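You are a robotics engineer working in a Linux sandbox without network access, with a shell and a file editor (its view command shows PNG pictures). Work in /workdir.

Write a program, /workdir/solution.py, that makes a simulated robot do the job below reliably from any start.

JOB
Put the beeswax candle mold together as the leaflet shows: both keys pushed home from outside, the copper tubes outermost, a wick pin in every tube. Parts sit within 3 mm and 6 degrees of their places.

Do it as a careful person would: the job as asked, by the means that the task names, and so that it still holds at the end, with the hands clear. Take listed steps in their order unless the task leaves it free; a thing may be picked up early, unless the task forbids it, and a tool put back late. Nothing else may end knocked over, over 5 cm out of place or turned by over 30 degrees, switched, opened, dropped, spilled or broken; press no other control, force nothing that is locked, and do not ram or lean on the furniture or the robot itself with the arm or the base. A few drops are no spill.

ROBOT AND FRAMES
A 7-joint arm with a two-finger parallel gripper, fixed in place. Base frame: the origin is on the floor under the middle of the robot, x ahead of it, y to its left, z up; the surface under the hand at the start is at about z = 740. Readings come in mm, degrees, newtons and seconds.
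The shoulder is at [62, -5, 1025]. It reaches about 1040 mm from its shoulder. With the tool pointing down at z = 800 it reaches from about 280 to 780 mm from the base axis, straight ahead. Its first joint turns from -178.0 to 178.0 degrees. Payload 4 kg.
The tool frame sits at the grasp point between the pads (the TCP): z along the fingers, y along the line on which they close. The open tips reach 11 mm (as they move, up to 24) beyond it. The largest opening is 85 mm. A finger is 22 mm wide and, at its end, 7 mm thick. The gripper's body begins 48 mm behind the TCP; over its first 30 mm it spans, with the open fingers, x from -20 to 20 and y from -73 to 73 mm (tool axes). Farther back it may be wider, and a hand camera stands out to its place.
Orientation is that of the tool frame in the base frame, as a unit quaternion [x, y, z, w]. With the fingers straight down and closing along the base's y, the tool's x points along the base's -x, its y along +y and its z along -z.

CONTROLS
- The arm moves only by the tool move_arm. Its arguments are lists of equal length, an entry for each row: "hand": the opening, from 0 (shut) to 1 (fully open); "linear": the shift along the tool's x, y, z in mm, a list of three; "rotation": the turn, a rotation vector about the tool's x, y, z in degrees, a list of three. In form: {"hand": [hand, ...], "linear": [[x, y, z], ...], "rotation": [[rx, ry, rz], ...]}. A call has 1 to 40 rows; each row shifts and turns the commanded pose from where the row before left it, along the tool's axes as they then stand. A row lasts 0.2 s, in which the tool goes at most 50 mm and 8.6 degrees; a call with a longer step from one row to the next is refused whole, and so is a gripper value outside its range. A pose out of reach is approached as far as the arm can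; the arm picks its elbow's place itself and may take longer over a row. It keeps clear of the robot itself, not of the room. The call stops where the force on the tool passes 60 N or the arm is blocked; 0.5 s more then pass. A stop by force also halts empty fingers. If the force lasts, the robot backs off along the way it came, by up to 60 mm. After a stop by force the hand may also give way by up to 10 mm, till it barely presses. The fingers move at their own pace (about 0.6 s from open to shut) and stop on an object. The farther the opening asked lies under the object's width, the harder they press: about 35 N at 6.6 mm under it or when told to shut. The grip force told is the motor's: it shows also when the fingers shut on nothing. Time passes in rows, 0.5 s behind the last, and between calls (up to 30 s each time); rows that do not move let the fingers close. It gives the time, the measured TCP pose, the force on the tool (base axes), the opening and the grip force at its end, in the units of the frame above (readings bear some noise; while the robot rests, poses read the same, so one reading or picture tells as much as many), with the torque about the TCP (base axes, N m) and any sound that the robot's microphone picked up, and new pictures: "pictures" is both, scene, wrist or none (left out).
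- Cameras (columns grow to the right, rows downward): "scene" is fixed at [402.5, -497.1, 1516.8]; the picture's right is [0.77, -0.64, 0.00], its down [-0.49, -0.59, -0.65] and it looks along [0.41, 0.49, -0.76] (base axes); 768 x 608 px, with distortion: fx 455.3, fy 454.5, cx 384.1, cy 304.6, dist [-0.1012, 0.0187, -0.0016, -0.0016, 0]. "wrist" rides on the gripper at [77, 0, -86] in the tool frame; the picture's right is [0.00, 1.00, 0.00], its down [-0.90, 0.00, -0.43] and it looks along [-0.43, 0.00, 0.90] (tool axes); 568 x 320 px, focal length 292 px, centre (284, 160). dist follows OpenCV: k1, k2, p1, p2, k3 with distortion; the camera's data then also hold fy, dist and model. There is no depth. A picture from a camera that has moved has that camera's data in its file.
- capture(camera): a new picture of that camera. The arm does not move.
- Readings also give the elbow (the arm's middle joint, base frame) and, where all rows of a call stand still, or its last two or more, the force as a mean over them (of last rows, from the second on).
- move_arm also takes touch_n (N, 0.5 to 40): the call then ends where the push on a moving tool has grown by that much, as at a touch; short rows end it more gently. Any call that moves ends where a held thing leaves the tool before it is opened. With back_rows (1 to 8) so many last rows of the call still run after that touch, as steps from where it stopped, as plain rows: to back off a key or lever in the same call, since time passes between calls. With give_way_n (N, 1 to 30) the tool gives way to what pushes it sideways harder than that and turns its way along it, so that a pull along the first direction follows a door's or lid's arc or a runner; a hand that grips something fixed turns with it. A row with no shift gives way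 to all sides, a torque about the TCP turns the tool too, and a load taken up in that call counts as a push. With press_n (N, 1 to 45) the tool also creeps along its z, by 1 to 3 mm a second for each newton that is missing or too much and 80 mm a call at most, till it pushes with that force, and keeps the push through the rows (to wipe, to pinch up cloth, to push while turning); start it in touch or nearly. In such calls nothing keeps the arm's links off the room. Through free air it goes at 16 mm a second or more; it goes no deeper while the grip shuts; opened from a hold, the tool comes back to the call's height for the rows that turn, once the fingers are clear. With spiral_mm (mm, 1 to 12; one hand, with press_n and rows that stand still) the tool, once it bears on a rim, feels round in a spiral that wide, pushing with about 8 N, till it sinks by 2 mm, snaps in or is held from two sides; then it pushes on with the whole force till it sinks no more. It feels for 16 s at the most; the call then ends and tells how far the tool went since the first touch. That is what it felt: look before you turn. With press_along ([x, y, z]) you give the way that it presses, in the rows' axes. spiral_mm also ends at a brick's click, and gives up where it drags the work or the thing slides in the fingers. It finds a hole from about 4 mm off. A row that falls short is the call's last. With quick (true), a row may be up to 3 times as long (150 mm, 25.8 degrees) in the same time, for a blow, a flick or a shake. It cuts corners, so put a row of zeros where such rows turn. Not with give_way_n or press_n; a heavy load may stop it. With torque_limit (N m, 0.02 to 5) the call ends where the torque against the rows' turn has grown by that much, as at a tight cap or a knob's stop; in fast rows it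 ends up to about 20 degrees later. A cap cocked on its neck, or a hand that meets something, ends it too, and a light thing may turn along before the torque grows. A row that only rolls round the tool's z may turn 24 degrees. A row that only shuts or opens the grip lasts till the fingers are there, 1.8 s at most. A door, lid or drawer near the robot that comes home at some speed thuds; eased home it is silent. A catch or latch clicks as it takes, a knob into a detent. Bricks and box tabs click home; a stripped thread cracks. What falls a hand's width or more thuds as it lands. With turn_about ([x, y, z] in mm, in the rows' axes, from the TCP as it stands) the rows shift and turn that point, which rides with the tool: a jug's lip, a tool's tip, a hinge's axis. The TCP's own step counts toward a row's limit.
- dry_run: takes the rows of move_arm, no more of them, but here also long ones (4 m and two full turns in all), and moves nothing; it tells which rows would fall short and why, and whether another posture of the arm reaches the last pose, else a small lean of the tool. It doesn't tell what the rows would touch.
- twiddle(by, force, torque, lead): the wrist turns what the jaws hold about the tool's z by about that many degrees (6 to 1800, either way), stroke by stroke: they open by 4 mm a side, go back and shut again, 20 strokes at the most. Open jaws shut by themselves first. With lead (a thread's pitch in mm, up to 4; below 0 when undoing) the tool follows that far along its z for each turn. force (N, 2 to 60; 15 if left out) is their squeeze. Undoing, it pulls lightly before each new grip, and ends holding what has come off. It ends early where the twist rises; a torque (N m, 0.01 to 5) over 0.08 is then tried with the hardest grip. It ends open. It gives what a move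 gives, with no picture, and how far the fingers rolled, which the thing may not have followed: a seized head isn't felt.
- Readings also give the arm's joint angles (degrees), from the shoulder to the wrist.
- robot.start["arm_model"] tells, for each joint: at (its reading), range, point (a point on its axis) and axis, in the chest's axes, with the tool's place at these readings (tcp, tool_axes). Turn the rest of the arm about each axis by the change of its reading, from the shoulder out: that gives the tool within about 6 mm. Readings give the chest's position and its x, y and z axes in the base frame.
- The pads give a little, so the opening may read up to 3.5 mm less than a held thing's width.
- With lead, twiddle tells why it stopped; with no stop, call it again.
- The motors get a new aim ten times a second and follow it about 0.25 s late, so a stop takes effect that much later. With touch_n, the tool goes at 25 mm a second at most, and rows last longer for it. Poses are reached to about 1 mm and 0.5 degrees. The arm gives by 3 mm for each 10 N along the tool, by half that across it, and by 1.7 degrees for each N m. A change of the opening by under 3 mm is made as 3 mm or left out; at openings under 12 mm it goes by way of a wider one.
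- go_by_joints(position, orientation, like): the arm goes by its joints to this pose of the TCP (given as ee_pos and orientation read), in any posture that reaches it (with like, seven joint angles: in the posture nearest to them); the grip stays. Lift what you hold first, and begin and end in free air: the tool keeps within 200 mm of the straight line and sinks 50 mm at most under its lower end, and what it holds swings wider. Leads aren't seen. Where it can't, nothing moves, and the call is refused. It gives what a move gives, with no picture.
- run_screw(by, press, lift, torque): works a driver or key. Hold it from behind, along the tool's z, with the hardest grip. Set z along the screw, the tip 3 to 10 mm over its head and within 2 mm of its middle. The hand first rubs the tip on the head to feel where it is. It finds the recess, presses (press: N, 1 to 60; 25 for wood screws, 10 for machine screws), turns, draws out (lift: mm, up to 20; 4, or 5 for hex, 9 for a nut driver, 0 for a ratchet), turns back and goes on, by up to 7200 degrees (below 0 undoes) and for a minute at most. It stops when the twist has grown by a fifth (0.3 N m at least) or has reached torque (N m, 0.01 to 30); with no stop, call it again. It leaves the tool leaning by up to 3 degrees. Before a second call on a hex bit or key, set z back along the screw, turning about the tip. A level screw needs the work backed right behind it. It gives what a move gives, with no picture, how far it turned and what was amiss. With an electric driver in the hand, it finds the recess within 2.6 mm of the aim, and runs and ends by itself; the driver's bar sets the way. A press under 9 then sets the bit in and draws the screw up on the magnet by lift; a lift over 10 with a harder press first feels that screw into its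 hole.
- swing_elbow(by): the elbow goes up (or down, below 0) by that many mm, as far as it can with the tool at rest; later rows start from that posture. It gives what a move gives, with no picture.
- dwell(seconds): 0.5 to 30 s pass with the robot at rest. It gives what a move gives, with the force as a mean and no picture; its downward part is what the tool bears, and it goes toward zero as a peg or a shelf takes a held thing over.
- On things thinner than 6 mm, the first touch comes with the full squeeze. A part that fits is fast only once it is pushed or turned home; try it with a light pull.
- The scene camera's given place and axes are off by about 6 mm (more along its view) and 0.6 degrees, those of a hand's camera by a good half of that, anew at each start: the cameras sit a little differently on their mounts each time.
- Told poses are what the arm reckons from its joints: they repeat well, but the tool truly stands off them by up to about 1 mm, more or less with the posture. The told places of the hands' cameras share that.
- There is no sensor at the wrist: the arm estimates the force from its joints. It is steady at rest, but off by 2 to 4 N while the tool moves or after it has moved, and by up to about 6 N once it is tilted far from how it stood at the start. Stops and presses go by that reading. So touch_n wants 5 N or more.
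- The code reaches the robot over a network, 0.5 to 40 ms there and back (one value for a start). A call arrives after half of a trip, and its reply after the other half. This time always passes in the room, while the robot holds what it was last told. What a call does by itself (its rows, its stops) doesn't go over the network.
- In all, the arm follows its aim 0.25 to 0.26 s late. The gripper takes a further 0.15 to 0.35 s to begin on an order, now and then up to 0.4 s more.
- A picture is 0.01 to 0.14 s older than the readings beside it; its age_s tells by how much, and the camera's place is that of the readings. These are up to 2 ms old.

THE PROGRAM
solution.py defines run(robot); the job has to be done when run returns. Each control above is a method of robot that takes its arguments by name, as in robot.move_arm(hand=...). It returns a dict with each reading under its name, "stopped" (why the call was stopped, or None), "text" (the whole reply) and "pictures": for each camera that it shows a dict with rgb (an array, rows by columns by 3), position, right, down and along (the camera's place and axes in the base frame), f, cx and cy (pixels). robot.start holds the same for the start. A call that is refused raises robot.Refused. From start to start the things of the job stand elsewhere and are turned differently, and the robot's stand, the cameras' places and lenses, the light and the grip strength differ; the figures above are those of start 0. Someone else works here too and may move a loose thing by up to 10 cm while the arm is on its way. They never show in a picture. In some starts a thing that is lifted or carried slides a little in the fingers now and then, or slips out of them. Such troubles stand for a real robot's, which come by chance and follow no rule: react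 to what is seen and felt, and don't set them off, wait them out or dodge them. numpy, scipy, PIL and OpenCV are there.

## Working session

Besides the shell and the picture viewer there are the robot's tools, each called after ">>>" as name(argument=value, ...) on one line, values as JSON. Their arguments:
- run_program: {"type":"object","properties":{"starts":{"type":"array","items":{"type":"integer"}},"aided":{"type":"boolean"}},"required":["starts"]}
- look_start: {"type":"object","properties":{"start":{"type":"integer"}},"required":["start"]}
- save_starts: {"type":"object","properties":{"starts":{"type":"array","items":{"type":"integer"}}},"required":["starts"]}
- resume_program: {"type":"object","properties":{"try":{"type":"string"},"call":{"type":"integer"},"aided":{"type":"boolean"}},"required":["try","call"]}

Start 0 reads:
t: 0.0
ee_pos: [473.1, 267.3, 1024.1]
orientation: [0.001, 1.0, 0.0, 0.0]
contact_force: [0.0, 0.0, 0.0]
moment: [0.0, 0.0, 0.0]
width: 85.3
grasp_force: 0.0
joint angles: [22.9, 27.2, -16.2, 76.1, 7.5, 77.7, 141.0]
elbow: [238.1, 68.8, 1400.0]
chest position: [0.1, -0.1, 1024.8]
chest axes: [[1.0, -0.0004, 0.0], [0.0004, 1.0, 0.0], [0.0, 0.0, 1.0]]
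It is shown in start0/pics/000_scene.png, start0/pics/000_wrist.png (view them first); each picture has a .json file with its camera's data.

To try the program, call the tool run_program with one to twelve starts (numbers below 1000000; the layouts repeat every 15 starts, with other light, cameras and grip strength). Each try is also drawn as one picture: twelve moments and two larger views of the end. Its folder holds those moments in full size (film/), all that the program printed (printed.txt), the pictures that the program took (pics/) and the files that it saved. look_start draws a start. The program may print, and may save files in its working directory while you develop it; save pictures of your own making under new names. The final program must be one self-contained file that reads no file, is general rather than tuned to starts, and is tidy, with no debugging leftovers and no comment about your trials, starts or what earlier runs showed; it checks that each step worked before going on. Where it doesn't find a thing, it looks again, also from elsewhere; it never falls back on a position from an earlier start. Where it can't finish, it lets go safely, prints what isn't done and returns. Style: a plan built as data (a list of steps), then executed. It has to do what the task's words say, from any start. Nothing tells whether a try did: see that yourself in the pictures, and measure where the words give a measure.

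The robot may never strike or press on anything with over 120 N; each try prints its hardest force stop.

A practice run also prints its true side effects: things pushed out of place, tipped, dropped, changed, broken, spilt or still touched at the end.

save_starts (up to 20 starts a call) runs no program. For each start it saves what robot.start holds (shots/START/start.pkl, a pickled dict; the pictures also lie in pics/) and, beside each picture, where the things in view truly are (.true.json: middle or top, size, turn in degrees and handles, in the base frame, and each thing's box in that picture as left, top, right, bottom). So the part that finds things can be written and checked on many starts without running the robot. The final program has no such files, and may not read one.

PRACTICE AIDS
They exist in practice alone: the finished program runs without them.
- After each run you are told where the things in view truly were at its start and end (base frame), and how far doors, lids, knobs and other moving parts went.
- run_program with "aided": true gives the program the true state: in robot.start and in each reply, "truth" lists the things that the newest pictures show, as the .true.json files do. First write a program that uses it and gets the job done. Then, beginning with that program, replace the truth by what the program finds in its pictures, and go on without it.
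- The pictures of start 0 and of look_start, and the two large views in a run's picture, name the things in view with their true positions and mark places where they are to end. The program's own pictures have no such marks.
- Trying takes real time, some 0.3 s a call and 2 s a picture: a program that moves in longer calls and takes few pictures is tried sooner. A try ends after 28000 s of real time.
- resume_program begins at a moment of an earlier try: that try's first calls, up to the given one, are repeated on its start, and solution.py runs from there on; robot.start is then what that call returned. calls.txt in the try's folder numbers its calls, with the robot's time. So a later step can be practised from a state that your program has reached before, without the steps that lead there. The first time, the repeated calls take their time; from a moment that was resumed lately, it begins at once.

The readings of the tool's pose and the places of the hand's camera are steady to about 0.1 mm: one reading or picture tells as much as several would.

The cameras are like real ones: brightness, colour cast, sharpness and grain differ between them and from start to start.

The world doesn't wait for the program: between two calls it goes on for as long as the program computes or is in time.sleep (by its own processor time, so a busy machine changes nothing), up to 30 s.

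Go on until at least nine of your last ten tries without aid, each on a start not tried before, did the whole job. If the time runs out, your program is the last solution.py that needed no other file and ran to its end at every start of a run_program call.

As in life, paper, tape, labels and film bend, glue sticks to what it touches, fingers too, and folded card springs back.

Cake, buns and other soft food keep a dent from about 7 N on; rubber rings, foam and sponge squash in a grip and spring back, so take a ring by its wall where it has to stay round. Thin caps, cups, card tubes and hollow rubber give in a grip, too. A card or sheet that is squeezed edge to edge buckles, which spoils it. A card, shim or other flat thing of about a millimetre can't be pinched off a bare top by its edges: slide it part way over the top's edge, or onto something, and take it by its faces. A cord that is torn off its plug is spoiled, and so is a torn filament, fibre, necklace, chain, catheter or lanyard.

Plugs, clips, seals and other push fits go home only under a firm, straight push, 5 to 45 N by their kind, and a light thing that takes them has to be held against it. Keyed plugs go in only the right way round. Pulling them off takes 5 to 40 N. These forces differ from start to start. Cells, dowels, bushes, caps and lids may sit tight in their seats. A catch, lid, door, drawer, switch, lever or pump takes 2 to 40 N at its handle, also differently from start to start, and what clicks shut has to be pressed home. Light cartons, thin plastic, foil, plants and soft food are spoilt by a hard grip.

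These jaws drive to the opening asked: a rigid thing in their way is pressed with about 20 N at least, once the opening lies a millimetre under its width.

```bash
cd /workdir; ls -laR . | head -50; cat start0/pics/*.json; nproc; free -g; python3 -c "import numpy, scipy, cv2, PIL; print(numpy.__version__, scipy.__version__, cv2.__version__, PIL.__version__)"; pip list 2>/dev/null
```

```text
.:
total 16
drwxr-xr-x  4 agent agent 4096 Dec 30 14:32 .
drwxr-xr-x 22 root  root  4096 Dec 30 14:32 ..
drwxr-xr-x  2 agent agent 4096 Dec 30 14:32 pics
drwxr-xr-x  3 agent agent 4096 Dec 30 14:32 start0

./pics:
total 8
drwxr-xr-x 2 agent agent 4096 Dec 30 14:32 .
drwxr-xr-x 4 agent agent 4096 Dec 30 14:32 ..

./start0:
total 12
drwxr-xr-x 3 agent agent 4096 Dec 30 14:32 .
drwxr-xr-x 4 agent agent 4096 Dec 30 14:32 ..
drwxr-xr-x 2 agent agent 4096 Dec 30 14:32 pics

./start0/pics:
total 996
drwxr-xr-x 2 agent agent   4096 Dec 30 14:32 .
drwxr-xr-x 3 agent agent   4096 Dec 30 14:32 ..
-rw-r--r-- 1 agent agent    276 Jan  1  1970 000_scene.json
-rw-r--r-- 1 agent agent 726156 Jan  1  1970 000_scene.png
-rw-r--r-- 1 agent agent    195 Jan  1  1970 000_wrist.json
-rw-r--r-- 1 agent agent 274259 Jan  1  1970 000_wrist.png
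{"position": [402.5, -497.1, 1516.8], "right": [0.7663, -0.6424, 0.0], "down": [-0.4906, -0.5851, -0.6457], "along": [0.4148, 0.4948, -0.7636], "f": 455.3, "cx": 384.1, "cy": 304.6, "fy": 454.5, "dist": [-0.1012, 0.0187, -0.0016, -0.0016, 0], "model": "radial", "age_s": 0.13}{"position": [396.3, 267.6, 1110.1], "right": [-0.0013, 1.0, -0.0015], "down": [0.9022, 0.0018, 0.4312], "along": [0.4312, -0.0007, -0.9022], "f": 291.8, "cx": 284.0, "cy": 160.0, "age_s": 0.127}2
               total        used        free      shared  buff/cache   available
Mem:               3           0           3           0           0           3
Swap:              0           0           0
2.3.5 1.16.1 4.12.0 12.3.0
```

View /workdir/start0/pics/000_scene.png

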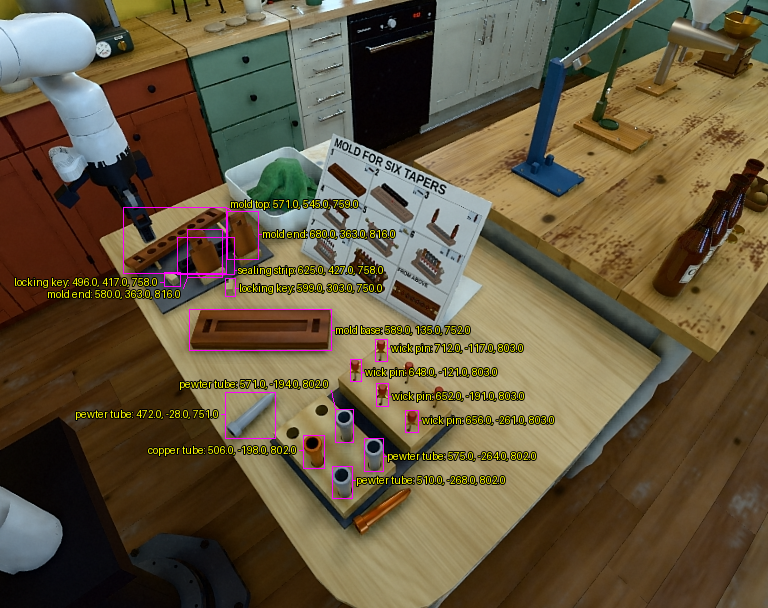

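View /workdir/start0/pics/000_wrist.png

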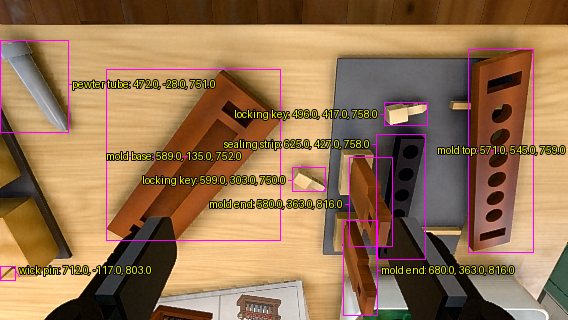

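>>> save_starts(starts=[0,1,2,3,4,5,6,7,8,9,10,11,12,13,14])

```text
shots/0: start.pkl, pics/000_scene.true.json, pics/000_wrist.true.json
shots/1: start.pkl, pics/000_scene.true.json, pics/000_wrist.true.json
shots/2: start.pkl, pics/000_scene.true.json, pics/000_wrist.true.json
shots/3: start.pkl, pics/000_scene.true.json, pics/000_wrist.true.json
shots/4: start.pkl, pics/000_scene.true.json, pics/000_wrist.true.json
shots/5: start.pkl, pics/000_scene.true.json, pics/000_wrist.true.json
shots/6: start.pkl, pics/000_scene.true.json, pics/000_wrist.true.json
shots/7: start.pkl, pics/000_scene.true.json, pics/000_wrist.true.json
shots/8: start.pkl, pics/000_scene.true.json, pics/000_wrist.true.json
shots/9: start.pkl, pics/000_scene.true.json, pics/000_wrist.true.json
shots/10: start.pkl, pics/000_scene.true.json, pics/000_wrist.true.json
shots/11: start.pkl, pics/000_scene.true.json, pics/000_wrist.true.json
shots/12: start.pkl, pics/000_scene.true.json, pics/000_wrist.true.json
shots/13: start.pkl, pics/000_scene.true.json, pics/000_wrist.true.json
shots/14: start.pkl, pics/000_scene.true.json, pics/000_wrist.true.json
```

```bash
cd /workdir; ls -R shots | head -40; cat shots/0/pics/*scene*.true.json; echo; cat shots/0/pics/*wrist*.true.json
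```

```text
shots:
0
1
10
11
12
13
14
2
3
4
5
6
7
8
9

shots/0:
pics
start.pkl

shots/0/pics:
000_scene.json
000_scene.png
000_scene.true.json
000_wrist.json
000_wrist.png
000_wrist.true.json

shots/1:
pics
start.pkl

shots/1/pics:
000_scene.json
000_scene.png
000_scene.true.json
000_wrist.json
000_wrist.png
000_wrist.true.json
{"time_s": 0.0, "things": [{"name": "mold base", "centre": [589.0, 135.0, 752.0], "size": [290.0, 90.0, 24.0], "yaw": -40.0, "tilt": 0, "foot_top_z": [740.0, 764.0], "box": [189, 309, 331, 350]}, {"name": "sealing strip", "centre": [625.0, 427.0, 758.0], "size": [196.0, 30.0, 20.0], "yaw": 0.0, "tilt": 0, "foot_top_z": [748.0, 768.0], "box": [177, 237, 234, 274]}, {"name": "mold end", "centre": [580.0, 363.0, 816.0], "size": [14.0, 56.0, 134.0], "yaw": -90.0, "tilt": 0, "foot_top_z": [749.0, 883.0], "box": [187, 229, 222, 277]}, {"name": "locking key", "centre": [599.0, 303.0, 750.0], "size": [48.0, 18.0, 20.0], "yaw": -122.0, "tilt": 0, "foot_top_z": [740.0, 760.0], "box": [225, 278, 235, 296]}, {"name": "mold end", "centre": [680.0, 363.0, 816.0], "size": [14.0, 56.0, 134.0], "yaw": -90.0, "tilt": 0, "foot_top_z": [749.0, 883.0], "box": [227, 211, 258, 259]}, {"name": "locking key", "centre": [496.0, 417.0, 758.0], "size": [48.0, 18.0, 20.0], "yaw": -77.0, "tilt": 0, "foot_top_z": [748.0, 768.0], "box": [164, 272, 180, 286]}, {"name": "mold top", "centre": [571.0, 545.0, 759.0], "size": [290.0, 56.0, 14.0], "yaw": -164.0, "tilt": 5, "foot_top_z": [740.0, 778.0], "box": [123, 207, 226, 273]}, {"name": "copper tube", "centre": [506.0, -198.0, 802.0], "size": [29.0, 28.0, 108.0], "yaw": -87.0, "tilt": 0, "foot_top_z": [748.0, 856.0], "box": [303, 435, 324, 468]}, {"name": "wick pin", "centre": [648.0, -121.0, 803.0], "size": [26.0, 26.0, 111.0], "yaw":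 -87.0, "tilt": 2, "foot_top_z": [747.0, 860.0], "box": [350, 359, 361, 381]}, {"name": "pewter tube", "centre": [472.0, -28.0, 751.0], "size": [29.0, 28.0, 108.0], "yaw": 114.0, "tilt": 86, "foot_top_z": [730.0, 773.0], "box": [225, 392, 275, 438]}, {"name": "wick pin", "centre": [652.0, -191.0, 803.0], "size": [26.0, 26.0, 111.0], "yaw": -87.0, "tilt": 2, "foot_top_z": [747.0, 860.0], "box": [376, 383, 388, 406]}, {"name": "pewter tube", "centre": [510.0, -268.0, 802.0], "size": [29.0, 28.0, 108.0], "yaw": -87.0, "tilt": 0, "foot_top_z": [748.0, 856.0], "box": [332, 466, 352, 498]}, {"name": "wick pin", "centre": [656.0, -261.0, 803.0], "size": [26.0, 26.0, 111.0], "yaw": -87.0, "tilt": 2, "foot_top_z": [747.0, 860.0], "box": [405, 410, 418, 432]}, {"name": "pewter tube", "centre": [571.0, -194.0, 802.0], "size": [29.0, 28.0, 108.0], "yaw": -87.0, "tilt": 0, "foot_top_z": [748.0, 856.0], "box": [335, 409, 353, 442]}, {"name": "wick pin", "centre": [712.0, -117.0, 803.0], "size": [26.0, 26.0, 111.0], "yaw": -87.0, "tilt": 2, "foot_top_z": [748.0, 859.0], "box": [375, 339, 387, 361]}, {"name": "pewter tube", "centre": [575.0, -264.0, 802.0], "size": [29.0, 28.0, 108.0], "yaw": -87.0, "tilt": 0, "foot_top_z": [748.0, 856.0], "box": [364, 438, 383, 471]}]}
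{"time_s": 0.0, "things": [{"name": "mold base", "centre": [589.0, 135.0, 752.0], "size": [290.0, 90.0, 24.0], "yaw": -40.0, "tilt": 0, "foot_top_z": [740.0, 764.0], "box": [106, 69, 280, 240]}, {"name": "sealing strip", "centre": [625.0, 427.0, 758.0], "size": [196.0, 30.0, 20.0], "yaw": 0.0, "tilt": 0, "foot_top_z": [748.0, 768.0], "box": [376, 134, 425, 259]}, {"name": "mold end", "centre": [580.0, 363.0, 816.0], "size": [14.0, 56.0, 134.0], "yaw": -90.0, "tilt": 0, "foot_top_z": [749.0, 883.0], "box": [349, 157, 392, 246]}, {"name": "locking key", "centre": [599.0, 303.0, 750.0], "size": [48.0, 18.0, 20.0], "yaw": -122.0, "tilt": 0, "foot_top_z": [740.0, 760.0], "box": [292, 167, 325, 191]}, {"name": "mold end", "centre": [680.0, 363.0, 816.0], "size": [14.0, 56.0, 134.0], "yaw": -90.0, "tilt": 0, "foot_top_z": [749.0, 883.0], "box": [343, 220, 377, 315]}, {"name": "locking key", "centre": [496.0, 417.0, 758.0], "size": [48.0, 18.0, 20.0], "yaw": -77.0, "tilt": 0, "foot_top_z": [748.0, 768.0], "box": [384, 102, 427, 125]}, {"name": "mold top", "centre": [571.0, 545.0, 759.0], "size": [290.0, 56.0, 14.0], "yaw": -164.0, "tilt": 5, "foot_top_z": [740.0, 778.0], "box": [468, 49, 533, 252]}, {"name": "copper tube", "centre": [506.0, -198.0, 802.0], "size": [29.0, 28.0, 108.0], "yaw": -87.0, "tilt": 0, "foot_top_z": [748.0, 856.0]}, {"name": "wick pin", "centre": [648.0, -121.0, 803.0], "size": [26.0, 26.0, 111.0], "yaw": -87.0, "tilt": 2, "foot_top_z": [747.0, 860.0]}, {"name": "pewter tube", "centre": [472.0, -28.0, 751.0], "size": [29.0, 28.0, 108.0], "yaw": 114.0, "tilt": 86, "foot_top_z": [730.0, 773.0], "box": [0, 40, 68, 132]}, {"name": "wick pin", "centre": [652.0, -191.0, 803.0], "size": [26.0, 26.0, 111.0], "yaw": -87.0, "tilt": 2, "foot_top_z": [747.0, 860.0]},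 {"name": "pewter tube", "centre": [510.0, -268.0, 802.0], "size": [29.0, 28.0, 108.0], "yaw": -87.0, "tilt": 0, "foot_top_z": [748.0, 856.0]}, {"name": "wick pin", "centre": [656.0, -261.0, 803.0], "size": [26.0, 26.0, 111.0], "yaw": -87.0, "tilt": 2, "foot_top_z": [747.0, 860.0]}, {"name": "pewter tube", "centre": [571.0, -194.0, 802.0], "size": [29.0, 28.0, 108.0], "yaw": -87.0, "tilt": 0, "foot_top_z": [748.0, 856.0]}, {"name": "wick pin", "centre": [712.0, -117.0, 803.0], "size": [26.0, 26.0, 111.0], "yaw": -87.0, "tilt": 2, "foot_top_z": [748.0, 859.0], "box": [0, 266, 15, 280]}, {"name": "pewter tube", "centre": [575.0, -264.0, 802.0], "size": [29.0, 28.0, 108.0], "yaw": -87.0, "tilt": 0, "foot_top_z": [748.0, 856.0]}]}
```

```bash
cd /workdir; mkdir -p dev v; python3 -c "
import pickle,json
d=pickle.load(open('shots/0/start.pkl','rb'))
for k,v in d.items():
    if k!='pictures': print(k,v)
print({k:(v if k!='rgb' else v.shape) for k,v in d['pictures']['wrist'].items()})
from PIL import Image
im=Image.open('shots/0/pics/000_scene.png')
im.crop((290,120,510,340)).resize((1100,1100),Image.LANCZOS).save('v/leaf.png')
im.crop((100,180,500,560)).resize((1400,1330),Image.LANCZOS).save('v/sc0.png')
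Image.open('shots/0/pics/000_wrist.png').resize((1704,960),Image.LANCZOS).save('v/w0.png')
"
```

```text
stopped None
text t: 0.0
ee_pos: [473.1, 267.3, 1024.1]
orientation: [0.001, 1.0, 0.0, 0.0]
contact_force: [0.0, 0.0, 0.0]
moment: [0.0, 0.0, 0.0]
width: 85.3
grasp_force: 0.0
joint angles: [22.9, 27.2, -16.2, 76.1, 7.5, 77.7, 141.0]
elbow: [238.1, 68.8, 1400.0]
chest position: [0.1, -0.1, 1024.8]
chest axes: [[1.0, -0.0004, 0.0], [0.0004, 1.0, 0.0], [0.0, 0.0, 1.0]]
t 0.0
ee_pos [473.1, 267.3, 1024.1]
orientation [0.001, 1.0, 0.0, 0.0]
contact_force [0.0, 0.0, 0.0]
moment [0.0, 0.0, 0.0]
width 85.3
grasp_force 0.0
joint angles [22.9, 27.2, -16.2, 76.1, 7.5, 77.7, 141.0]
elbow [238.1, 68.8, 1400.0]
chest position [0.1, -0.1, 1024.8]
chest axes [[1.0, -0.0004, 0.0], [0.0004, 1.0, 0.0], [0.0, 0.0, 1.0]]
arm_model {'at': [22.91, 27.24, -16.16, 76.06, 7.5, 77.7, 140.99], 'range': [[-175.0, 175.0], [-126.0, 126.0], [-175.0, 175.0], [2.0, 145.0], [-175.0, 175.0], [-117.0, 117.0], [-175.0, 175.0]], 'point': [[60.0, 0.0, -128.4], [62.1, -5.0, 0.0], [153.3, 26.7, 187.0], [238.1, 69.2, 374.9], [392.7, 202.3, 331.4], [473.0, 267.5, 308.9], [473.0, 267.7, 141.4]], 'axis': [[0.0, 0.0, 1.0], [-0.3893, 0.9211, 0.0], [-0.4216, -0.1782, -0.8891], [-0.6018, 0.7884, 0.1274], [-0.7598, -0.6144, 0.2126], [-0.6288, 0.7776, -0.0001], [-0.0004, -0.0001, 1.0]], 'slides': [False, False, False, False, False, False, False], 'tcp': [473.1, 267.7, -0.6], 'tool_axes': [[-1.0, 0.0008, -0.0004], [0.0008, 1.0, 0.0001], [0.0004, 0.0001, -1.0]]}
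{'position': array([ 396.3,  267.6, 1110.1]), 'right': array([-0.0013,  1.    , -0.0015]), 'down': array([0.9022, 0.0018, 0.4312]), 'along': array([ 4.312e-01, -7.000e-04, -9.022e-01]), 'f': 291.8, 'cx': 284.0, 'cy': 160.0, 'age_s': 0.127, 'rgb': (320, 568, 3)}
```

View /workdir/v/leaf.png

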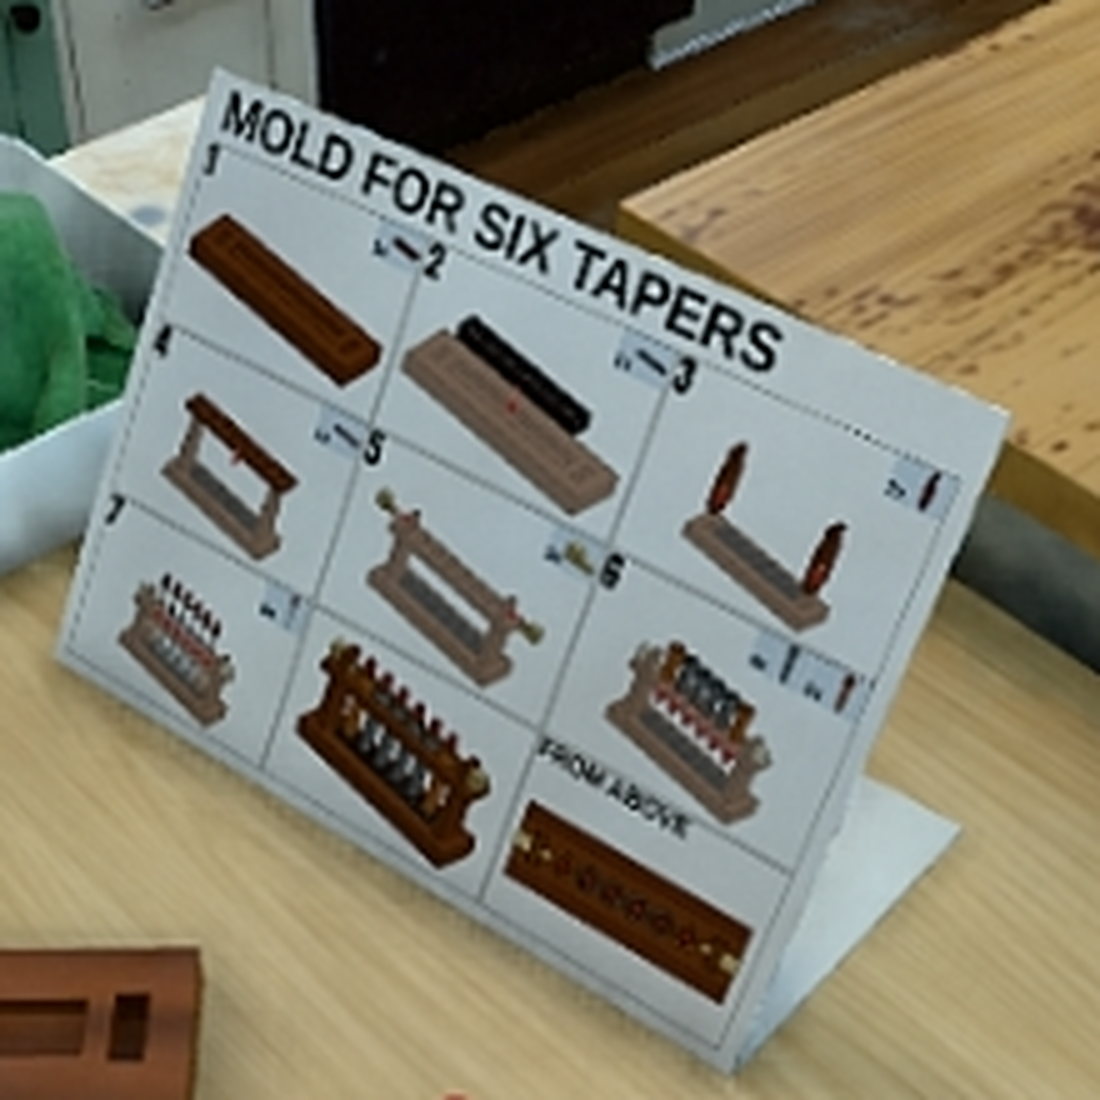

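View /workdir/v/sc0.png

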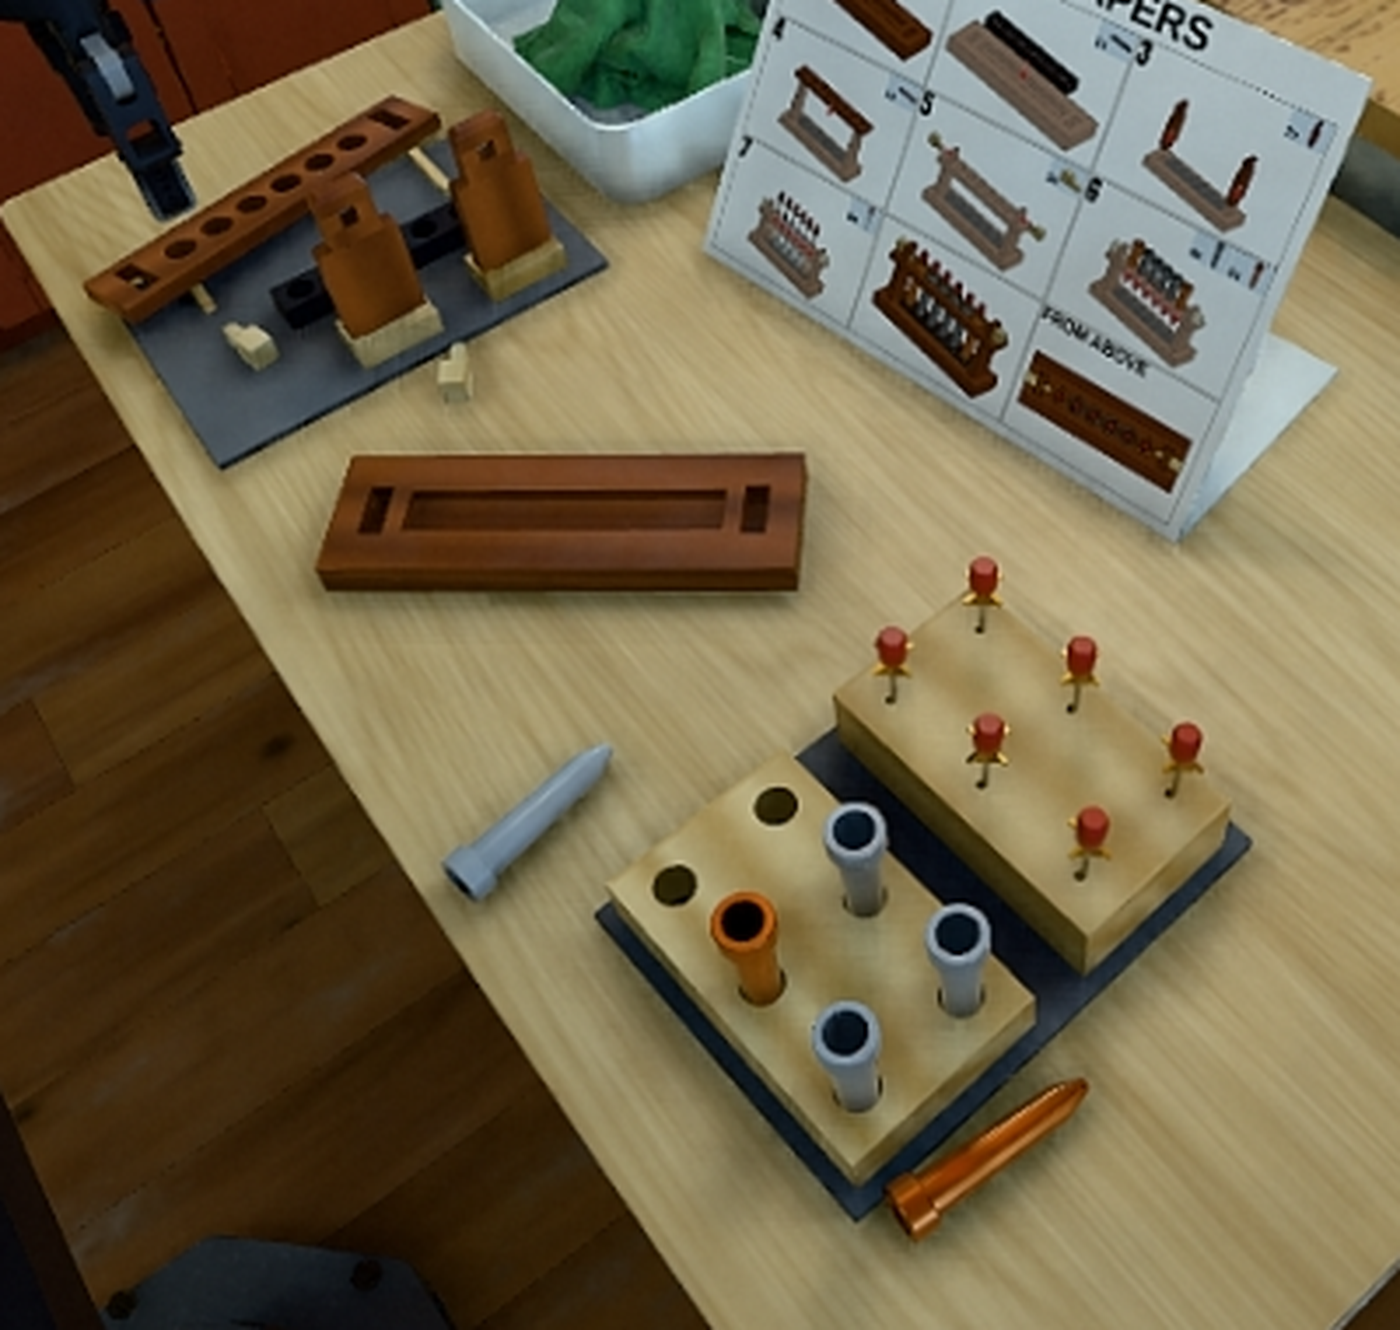

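View /workdir/v/w0.png

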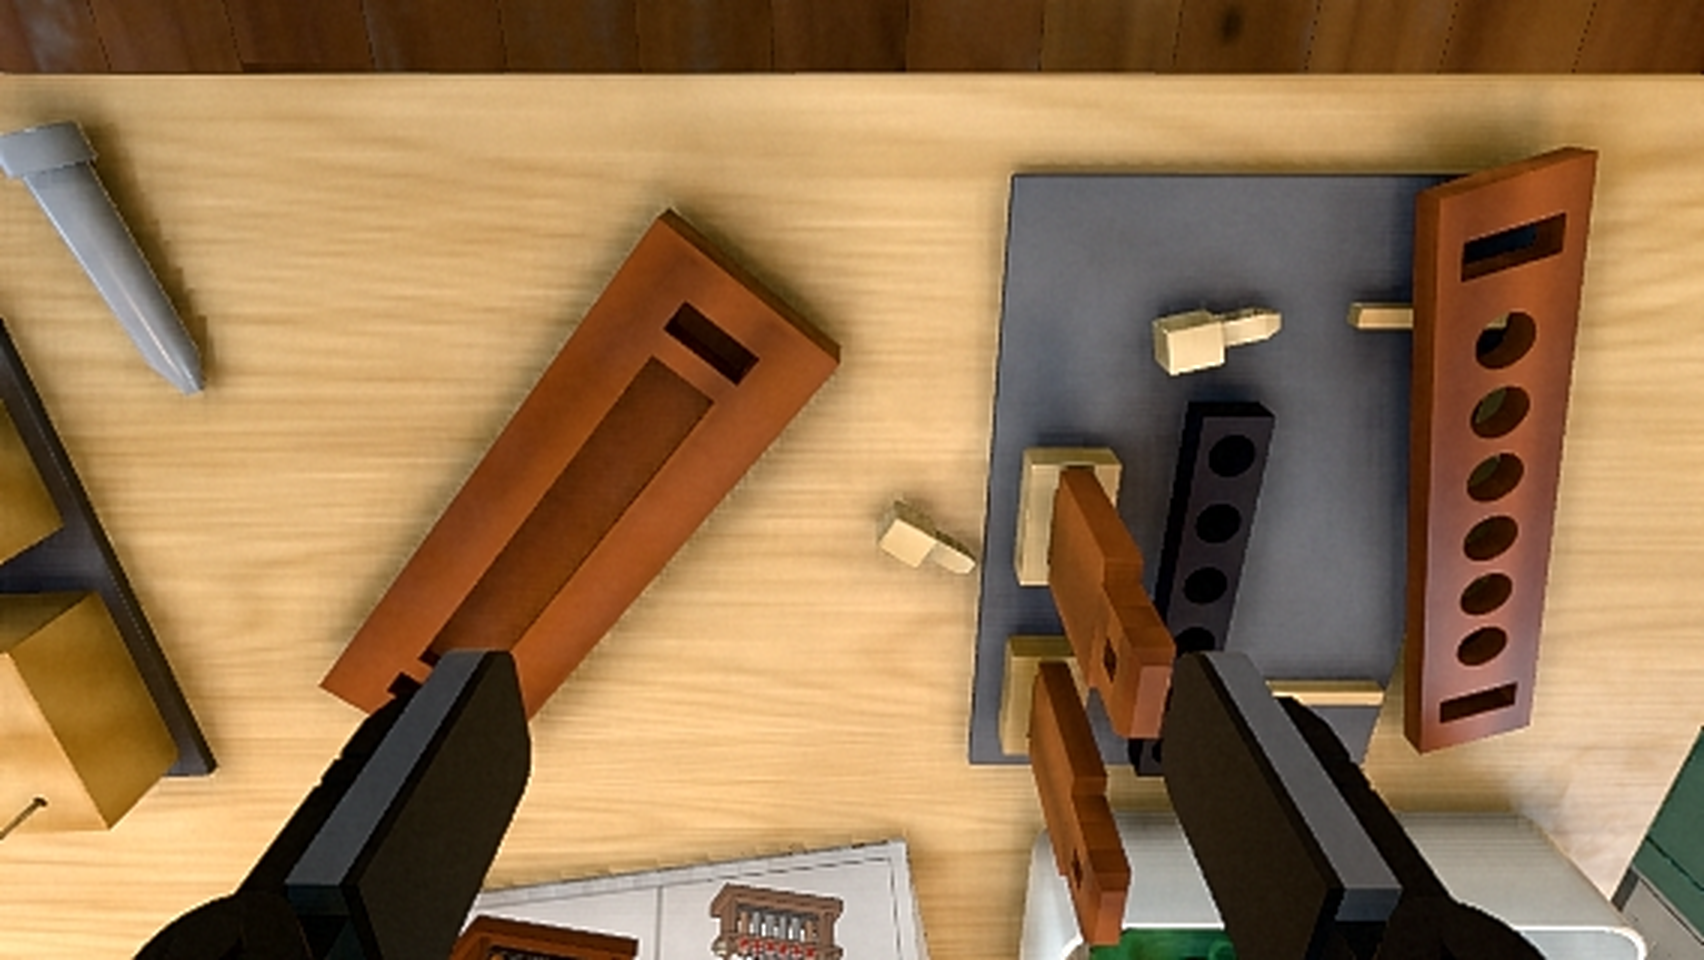

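```bash
cd /workdir; cat > dev/ls_true.py <<'E'
import json,sys,pickle
for s in range(15):
    d=pickle.load(open(f'shots/{s}/start.pkl','rb'))
    t=json.load(open(f'shots/{s}/pics/000_scene.true.json'))['things']
    t2=json.load(open(f'shots/{s}/pics/000_wrist.true.json'))['things']
    sc=d['pictures']['scene']
    print('==',s,d['ee_pos'],d['orientation'],'chest',d['chest position'],'cam',sc['position'],sc['rgb'].shape,sc['f'],d['pictures']['wrist']['f'],d['pictures']['wrist']['rgb'].shape, len(t),len(t2))
    for x in sorted(t,key=lambda x:x['name']):
        if x['name']=='wick pin' and x['tilt']<10: continue
        if 'tube' in x['name'] and x['tilt']<10: continue
        print('   ',x['name'][:9],[int(v) for v in x['centre']],int(x['yaw']),x['tilt'],end=';')
    print()
E
python3 dev/ls_true.py
python3 -c "
from PIL import Image
for g in range(4):
    M=Image.new('RGB',(768*2,608*2))
    for i in range(4):
        s=g*4+i
        if s<15: M.paste(Image.open(f'shots/{s}/pics/000_scene.png'),((i%2)*768,(i//2)*608))
    M.save(f'v/m{g}.png')
"
```

```text
== 0 [473.1, 267.3, 1024.1] [0.001, 1.0, 0.0, 0.0] chest [0.1, -0.1, 1024.8] cam [ 402.5 -497.1 1516.8] (608, 768, 3) 455.3 291.8 (320, 568, 3) 16 16
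    locking k [599, 303, 750] -122 0;    locking k [496, 417, 758] -77 0;    mold base [589, 135, 752] -40 0;    mold end [580, 363, 816] -90 0;    mold end [680, 363, 816] -90 0;    mold top [571, 545, 759] -164 5;    pewter tu [472, -28, 751] 114 86;    sealing s [625, 427, 758] 0 0;
== 1 [460.3, -6.1, 1082.3] [0.0, 1.0, 0.0, 0.001] chest [0.1, -0.0, 1024.8] cam [ 223.2  648.4 1516.6] (608, 768, 3) 426.3 291.8 (320, 568, 3) 16 16
    locking k [502, 414, 750] 7 0;    locking k [570, 401, 750] -142 0;    mold base [605, 203, 752] 17 0;    mold end [580, 463, 816] -90 0;    mold end [680, 463, 816] -90 0;    mold top [551, 619, 764] -14 0;    pewter tu [465, 59, 751] -106 87;    pewter tu [759, -184, 751] -42 87;    sealing s [625, 527, 758] 0 0;
== 2 [289.6, 364.1, 1099.3] [0.001, 1.0, 0.001, 0.0] chest [-0.2, -0.0, 1024.8] cam [ 398.8 -496.2 1516.8] (608, 768, 3) 366.4 291.8 (320, 568, 3) 16 16
    locking k [442, 335, 750] -126 0;    locking k [456, 407, 758] 175 0;    mold base [614, 192, 752] -76 0;    mold end [530, 413, 816] -90 0;    mold end [630, 413, 816] -90 0;    mold top [500, 595, 759] 21 5;    pewter tu [381, -159, 751] -177 87;    pewter tu [731, -198, 751] 75 87;    sealing s [575, 477, 758] 0 0;
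== 3 [495.7, -60.1, 1048.3] [0.001, 1.0, 0.0, 0.0] chest [-0.0, 0.0, 1024.7] cam [ 222.8  498.2 1356.4] (608, 768, 3) 362.4 291.8 (320, 568, 3) 16 16
    locking k [382, 465, 758] -127 22;    locking k [471, 337, 750] 64 0;    mold base [585, 217, 752] -14 0;    mold end [530, 413, 816] -90 0;    mold end [630, 413, 816] -90 0;    mold top [558, 635, 747] -2 0;    pewter tu [618, -3, 751] -105 87;    sealing s [575, 477, 758] 0 0;
== 4 [377.3, 262.8, 1102.7] [0.0, 1.0, 0.0, 0.0] chest [-0.1, 0.0, 1024.8] cam [ 222.8 -496.3 1357.7] (608, 768, 3) 449.0 291.8 (320, 568, 3) 16 16
    locking k [353, 517, 758] -10 0;    locking k [374, 427, 758] -28 26;    mold base [486, 223, 752] 151 0;    mold end [480, 463, 816] -90 0;    mold end [580, 463, 816] -90 0;    mold top [447, 655, 759] 18 5;    pewter tu [512, -226, 751] -85 87;    sealing s [525, 527, 758] 0 0;
== 5 [481.7, -17.2, 1025.2] [0.001, 1.0, 0.0, 0.001] chest [0.3, -0.0, 1024.8] cam [ 402.2  647.1 1356.6] (608, 768, 3) 315.5 291.8 (320, 568, 3) 16 16
    locking k [360, 478, 758] -39 0;    locking k [343, 385, 750] -54 0;    mold base [465, 263, 752] 101 0;    mold end [480, 463, 816] -90 0;    mold end [580, 463, 816] -90 0;    mold top [485, 602, 764] 0 0;    pewter tu [457, 60, 751] 50 87;    pewter tu [679, -130, 751] -23 87;    pewter tu [357, -219, 751] 57 87;    sealing s [525, 527, 758] 0 0;
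== 6 [443.0, -133.0, 1072.7] [-0.001, 1.0, -0.001, -0.001] chest [0.0, -0.1, 1024.9] cam [ 398.9  646.8 1516.4] (608, 768, 3) 364.3 291.8 (320, 568, 3) 16 16
    locking k [469, 251, 750] -176 0;    locking k [398, 341, 758] -16 0;    mold base [544, 81, 752] 1 0;    mold end [528, 307, 816] -95 0;    mold end [628, 299, 816] -95 0;    mold top [545, 445, 764] -5 0;    pewter tu [582, -386, 751] -122 87;    sealing s [578, 367, 758] -5 0;
== 7 [299.0, 349.5, 1042.1] [0.0, 1.0, 0.001, 0.002] chest [-0.1, -0.0, 1024.8] cam [ 401.4 -496.6 1516.7] (608, 768, 3) 382.2 291.8 (320, 568, 3) 16 16
    locking k [537, 411, 754] 120 13;    locking k [381, 424, 756] -156 22;    mold base [539, 212, 752] -116 0;    mold end [489, 464, 816] -90 0;    mold end [589, 463, 816] -90 0;    mold top [469, 671, 756] 12 21;    pewter tu [331, -30, 751] -12 87;    pewter tu [694, -171, 751] -158 87;    pewter tu [646, -142, 751] 172 87;    sealing s [534, 527, 758] 0 0;
== 8 [491.9, -127.7, 1028.9] [0.0, 1.0, 0.0, 0.0] chest [0.1, 0.0, 1024.7] cam [  51.9  646.5 1517. ] (608, 768, 3) 424.0 291.8 (320, 568, 3) 16 16
    locking k [421, 425, 758] 0 0;    locking k [464, 330, 758] 0 0;    mold base [486, 152, 752] 78 0;    mold end [530, 363, 816] -90 0;    mold end [630, 363, 816] -90 0;    mold top [535, 502, 764] 0 0;    pewter tu [455, -48, 751] -112 87;    pewter tu [722, -262, 751] 164 87;    sealing s [575, 427, 758] 0 0;
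== 9 [395.5, 279.9, 1053.1] [0.0, 1.0, 0.0, 0.0] chest [0.0, 0.0, 1024.7] cam [ 400.2 -645.9 1517.1] (608, 768, 3) 376.3 291.8 (320, 568, 3) 16 16
    locking k [489, 273, 758] 23 0;    locking k [556, 190, 750] -32 0;    mold base [603, 75, 752] -175 0;    mold end [580, 263, 816] -90 0;    mold end [680, 263, 816] -90 0;    mold top [585, 402, 764] 0 0;    pewter tu [479, -160, 751] 135 87;    pewter tu [790, -349, 751] -142 87;    pewter tu [613, -344, 799] -155 24;    sealing s [625, 327, 758] 0 0;
== 10 [446.0, 111.9, 1012.8] [0.0, 1.0, 0.0, 0.0] chest [-0.1, -0.1, 1024.7] cam [ 402.4 -647.1 1516.7] (608, 768, 3) 401.2 291.8 (320, 568, 3) 16 16
    locking k [390, 310, 758] -46 0;    locking k [559, 187, 750] -110 0;    mold base [560, -3, 752] 132 0;    mold end [530, 263, 816] -90 0;    mold end [630, 263, 816] -90 0;    mold top [548, 419, 764] 178 0;    pewter tu [429, -429, 751] 47 87;    pewter tu [699, -342, 751] 1 87;    sealing s [575, 327, 758] 0 0;
== 11 [448.6, -41.5, 1103.9] [-0.001, 1.0, -0.001, 0.001] chest [-0.1, -0.0, 1024.7] cam [ 399.7 -495.9 1357.1] (608, 768, 3) 361.6 291.8 (320, 568, 3) 16 16
    locking k [371, 425, 758] 0 0;    locking k [565, 302, 750] 165 0;    mold base [465, 114, 752] 93 0;    mold end [480, 363, 816] -90 0;    mold end [580, 363, 816] -90 0;    mold top [494, 550, 758] 156 4;    pewter tu [345, -34, 751] 8 87;    pewter tu [677, -265, 751] 152 87;    sealing s [525, 427, 758] 0 0;
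== 12 [335.3, 273.8, 1057.1] [0.002, 1.0, 0.0, 0.0] chest [-0.1, 0.0, 1024.7] cam [ 401.4 -496.7 1516.6] (608, 768, 3) 434.2 291.8 (320, 568, 3) 16 16
    locking k [421, 375, 758] 0 0;    locking k [617, 245, 750] -18 0;    mold base [537, 40, 752] 35 0;    mold end [530, 313, 816] -90 0;    mold end [630, 313, 816] -90 0;    mold top [543, 537, 756] 50 5;    pewter tu [463, -387, 751] 80 87;    pewter tu [756, -308, 751] -43 86;    sealing s [575, 377, 758] 0 0;
== 13 [332.8, 317.5, 1095.6] [0.0, 1.0, 0.0, 0.0] chest [0.0, 0.1, 1024.7] cam [ 400.9 -496.8 1516.3] (608, 768, 3) 388.5 291.8 (320, 568, 3) 16 16
    locking k [476, 384, 758] -100 0;    locking k [519, 406, 758] 105 0;    mold base [605, 167, 752] -2 0;    mold end [578, 398, 816] -87 0;    mold end [678, 403, 816] -87 0;    mold top [618, 618, 753] -132 3;    pewter tu [433, -185, 751] -7 87;    pewter tu [525, -402, 750] -46 89;    sealing s [620, 465, 758] 3 0;
== 14 [338.0, 311.6, 1092.5] [0.0, 1.0, 0.0, 0.0] chest [0.2, -0.1, 1024.9] cam [ 401.7 -496.4 1516.9] (608, 768, 3) 430.1 291.8 (320, 568, 3) 16 16
    locking k [421, 475, 758] 0 0;    locking k [546, 332, 750] 133 0;    mold base [568, 159, 752] -165 0;    mold end [530, 413, 816] -90 0;    mold end [630, 413, 816] -90 0;    mold top [498, 572, 764] 5 0;    pewter tu [428, -15, 751] -74 87;    pewter tu [538, -106, 759] 6 87;    sealing s [575, 477, 758] 0 0;
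```

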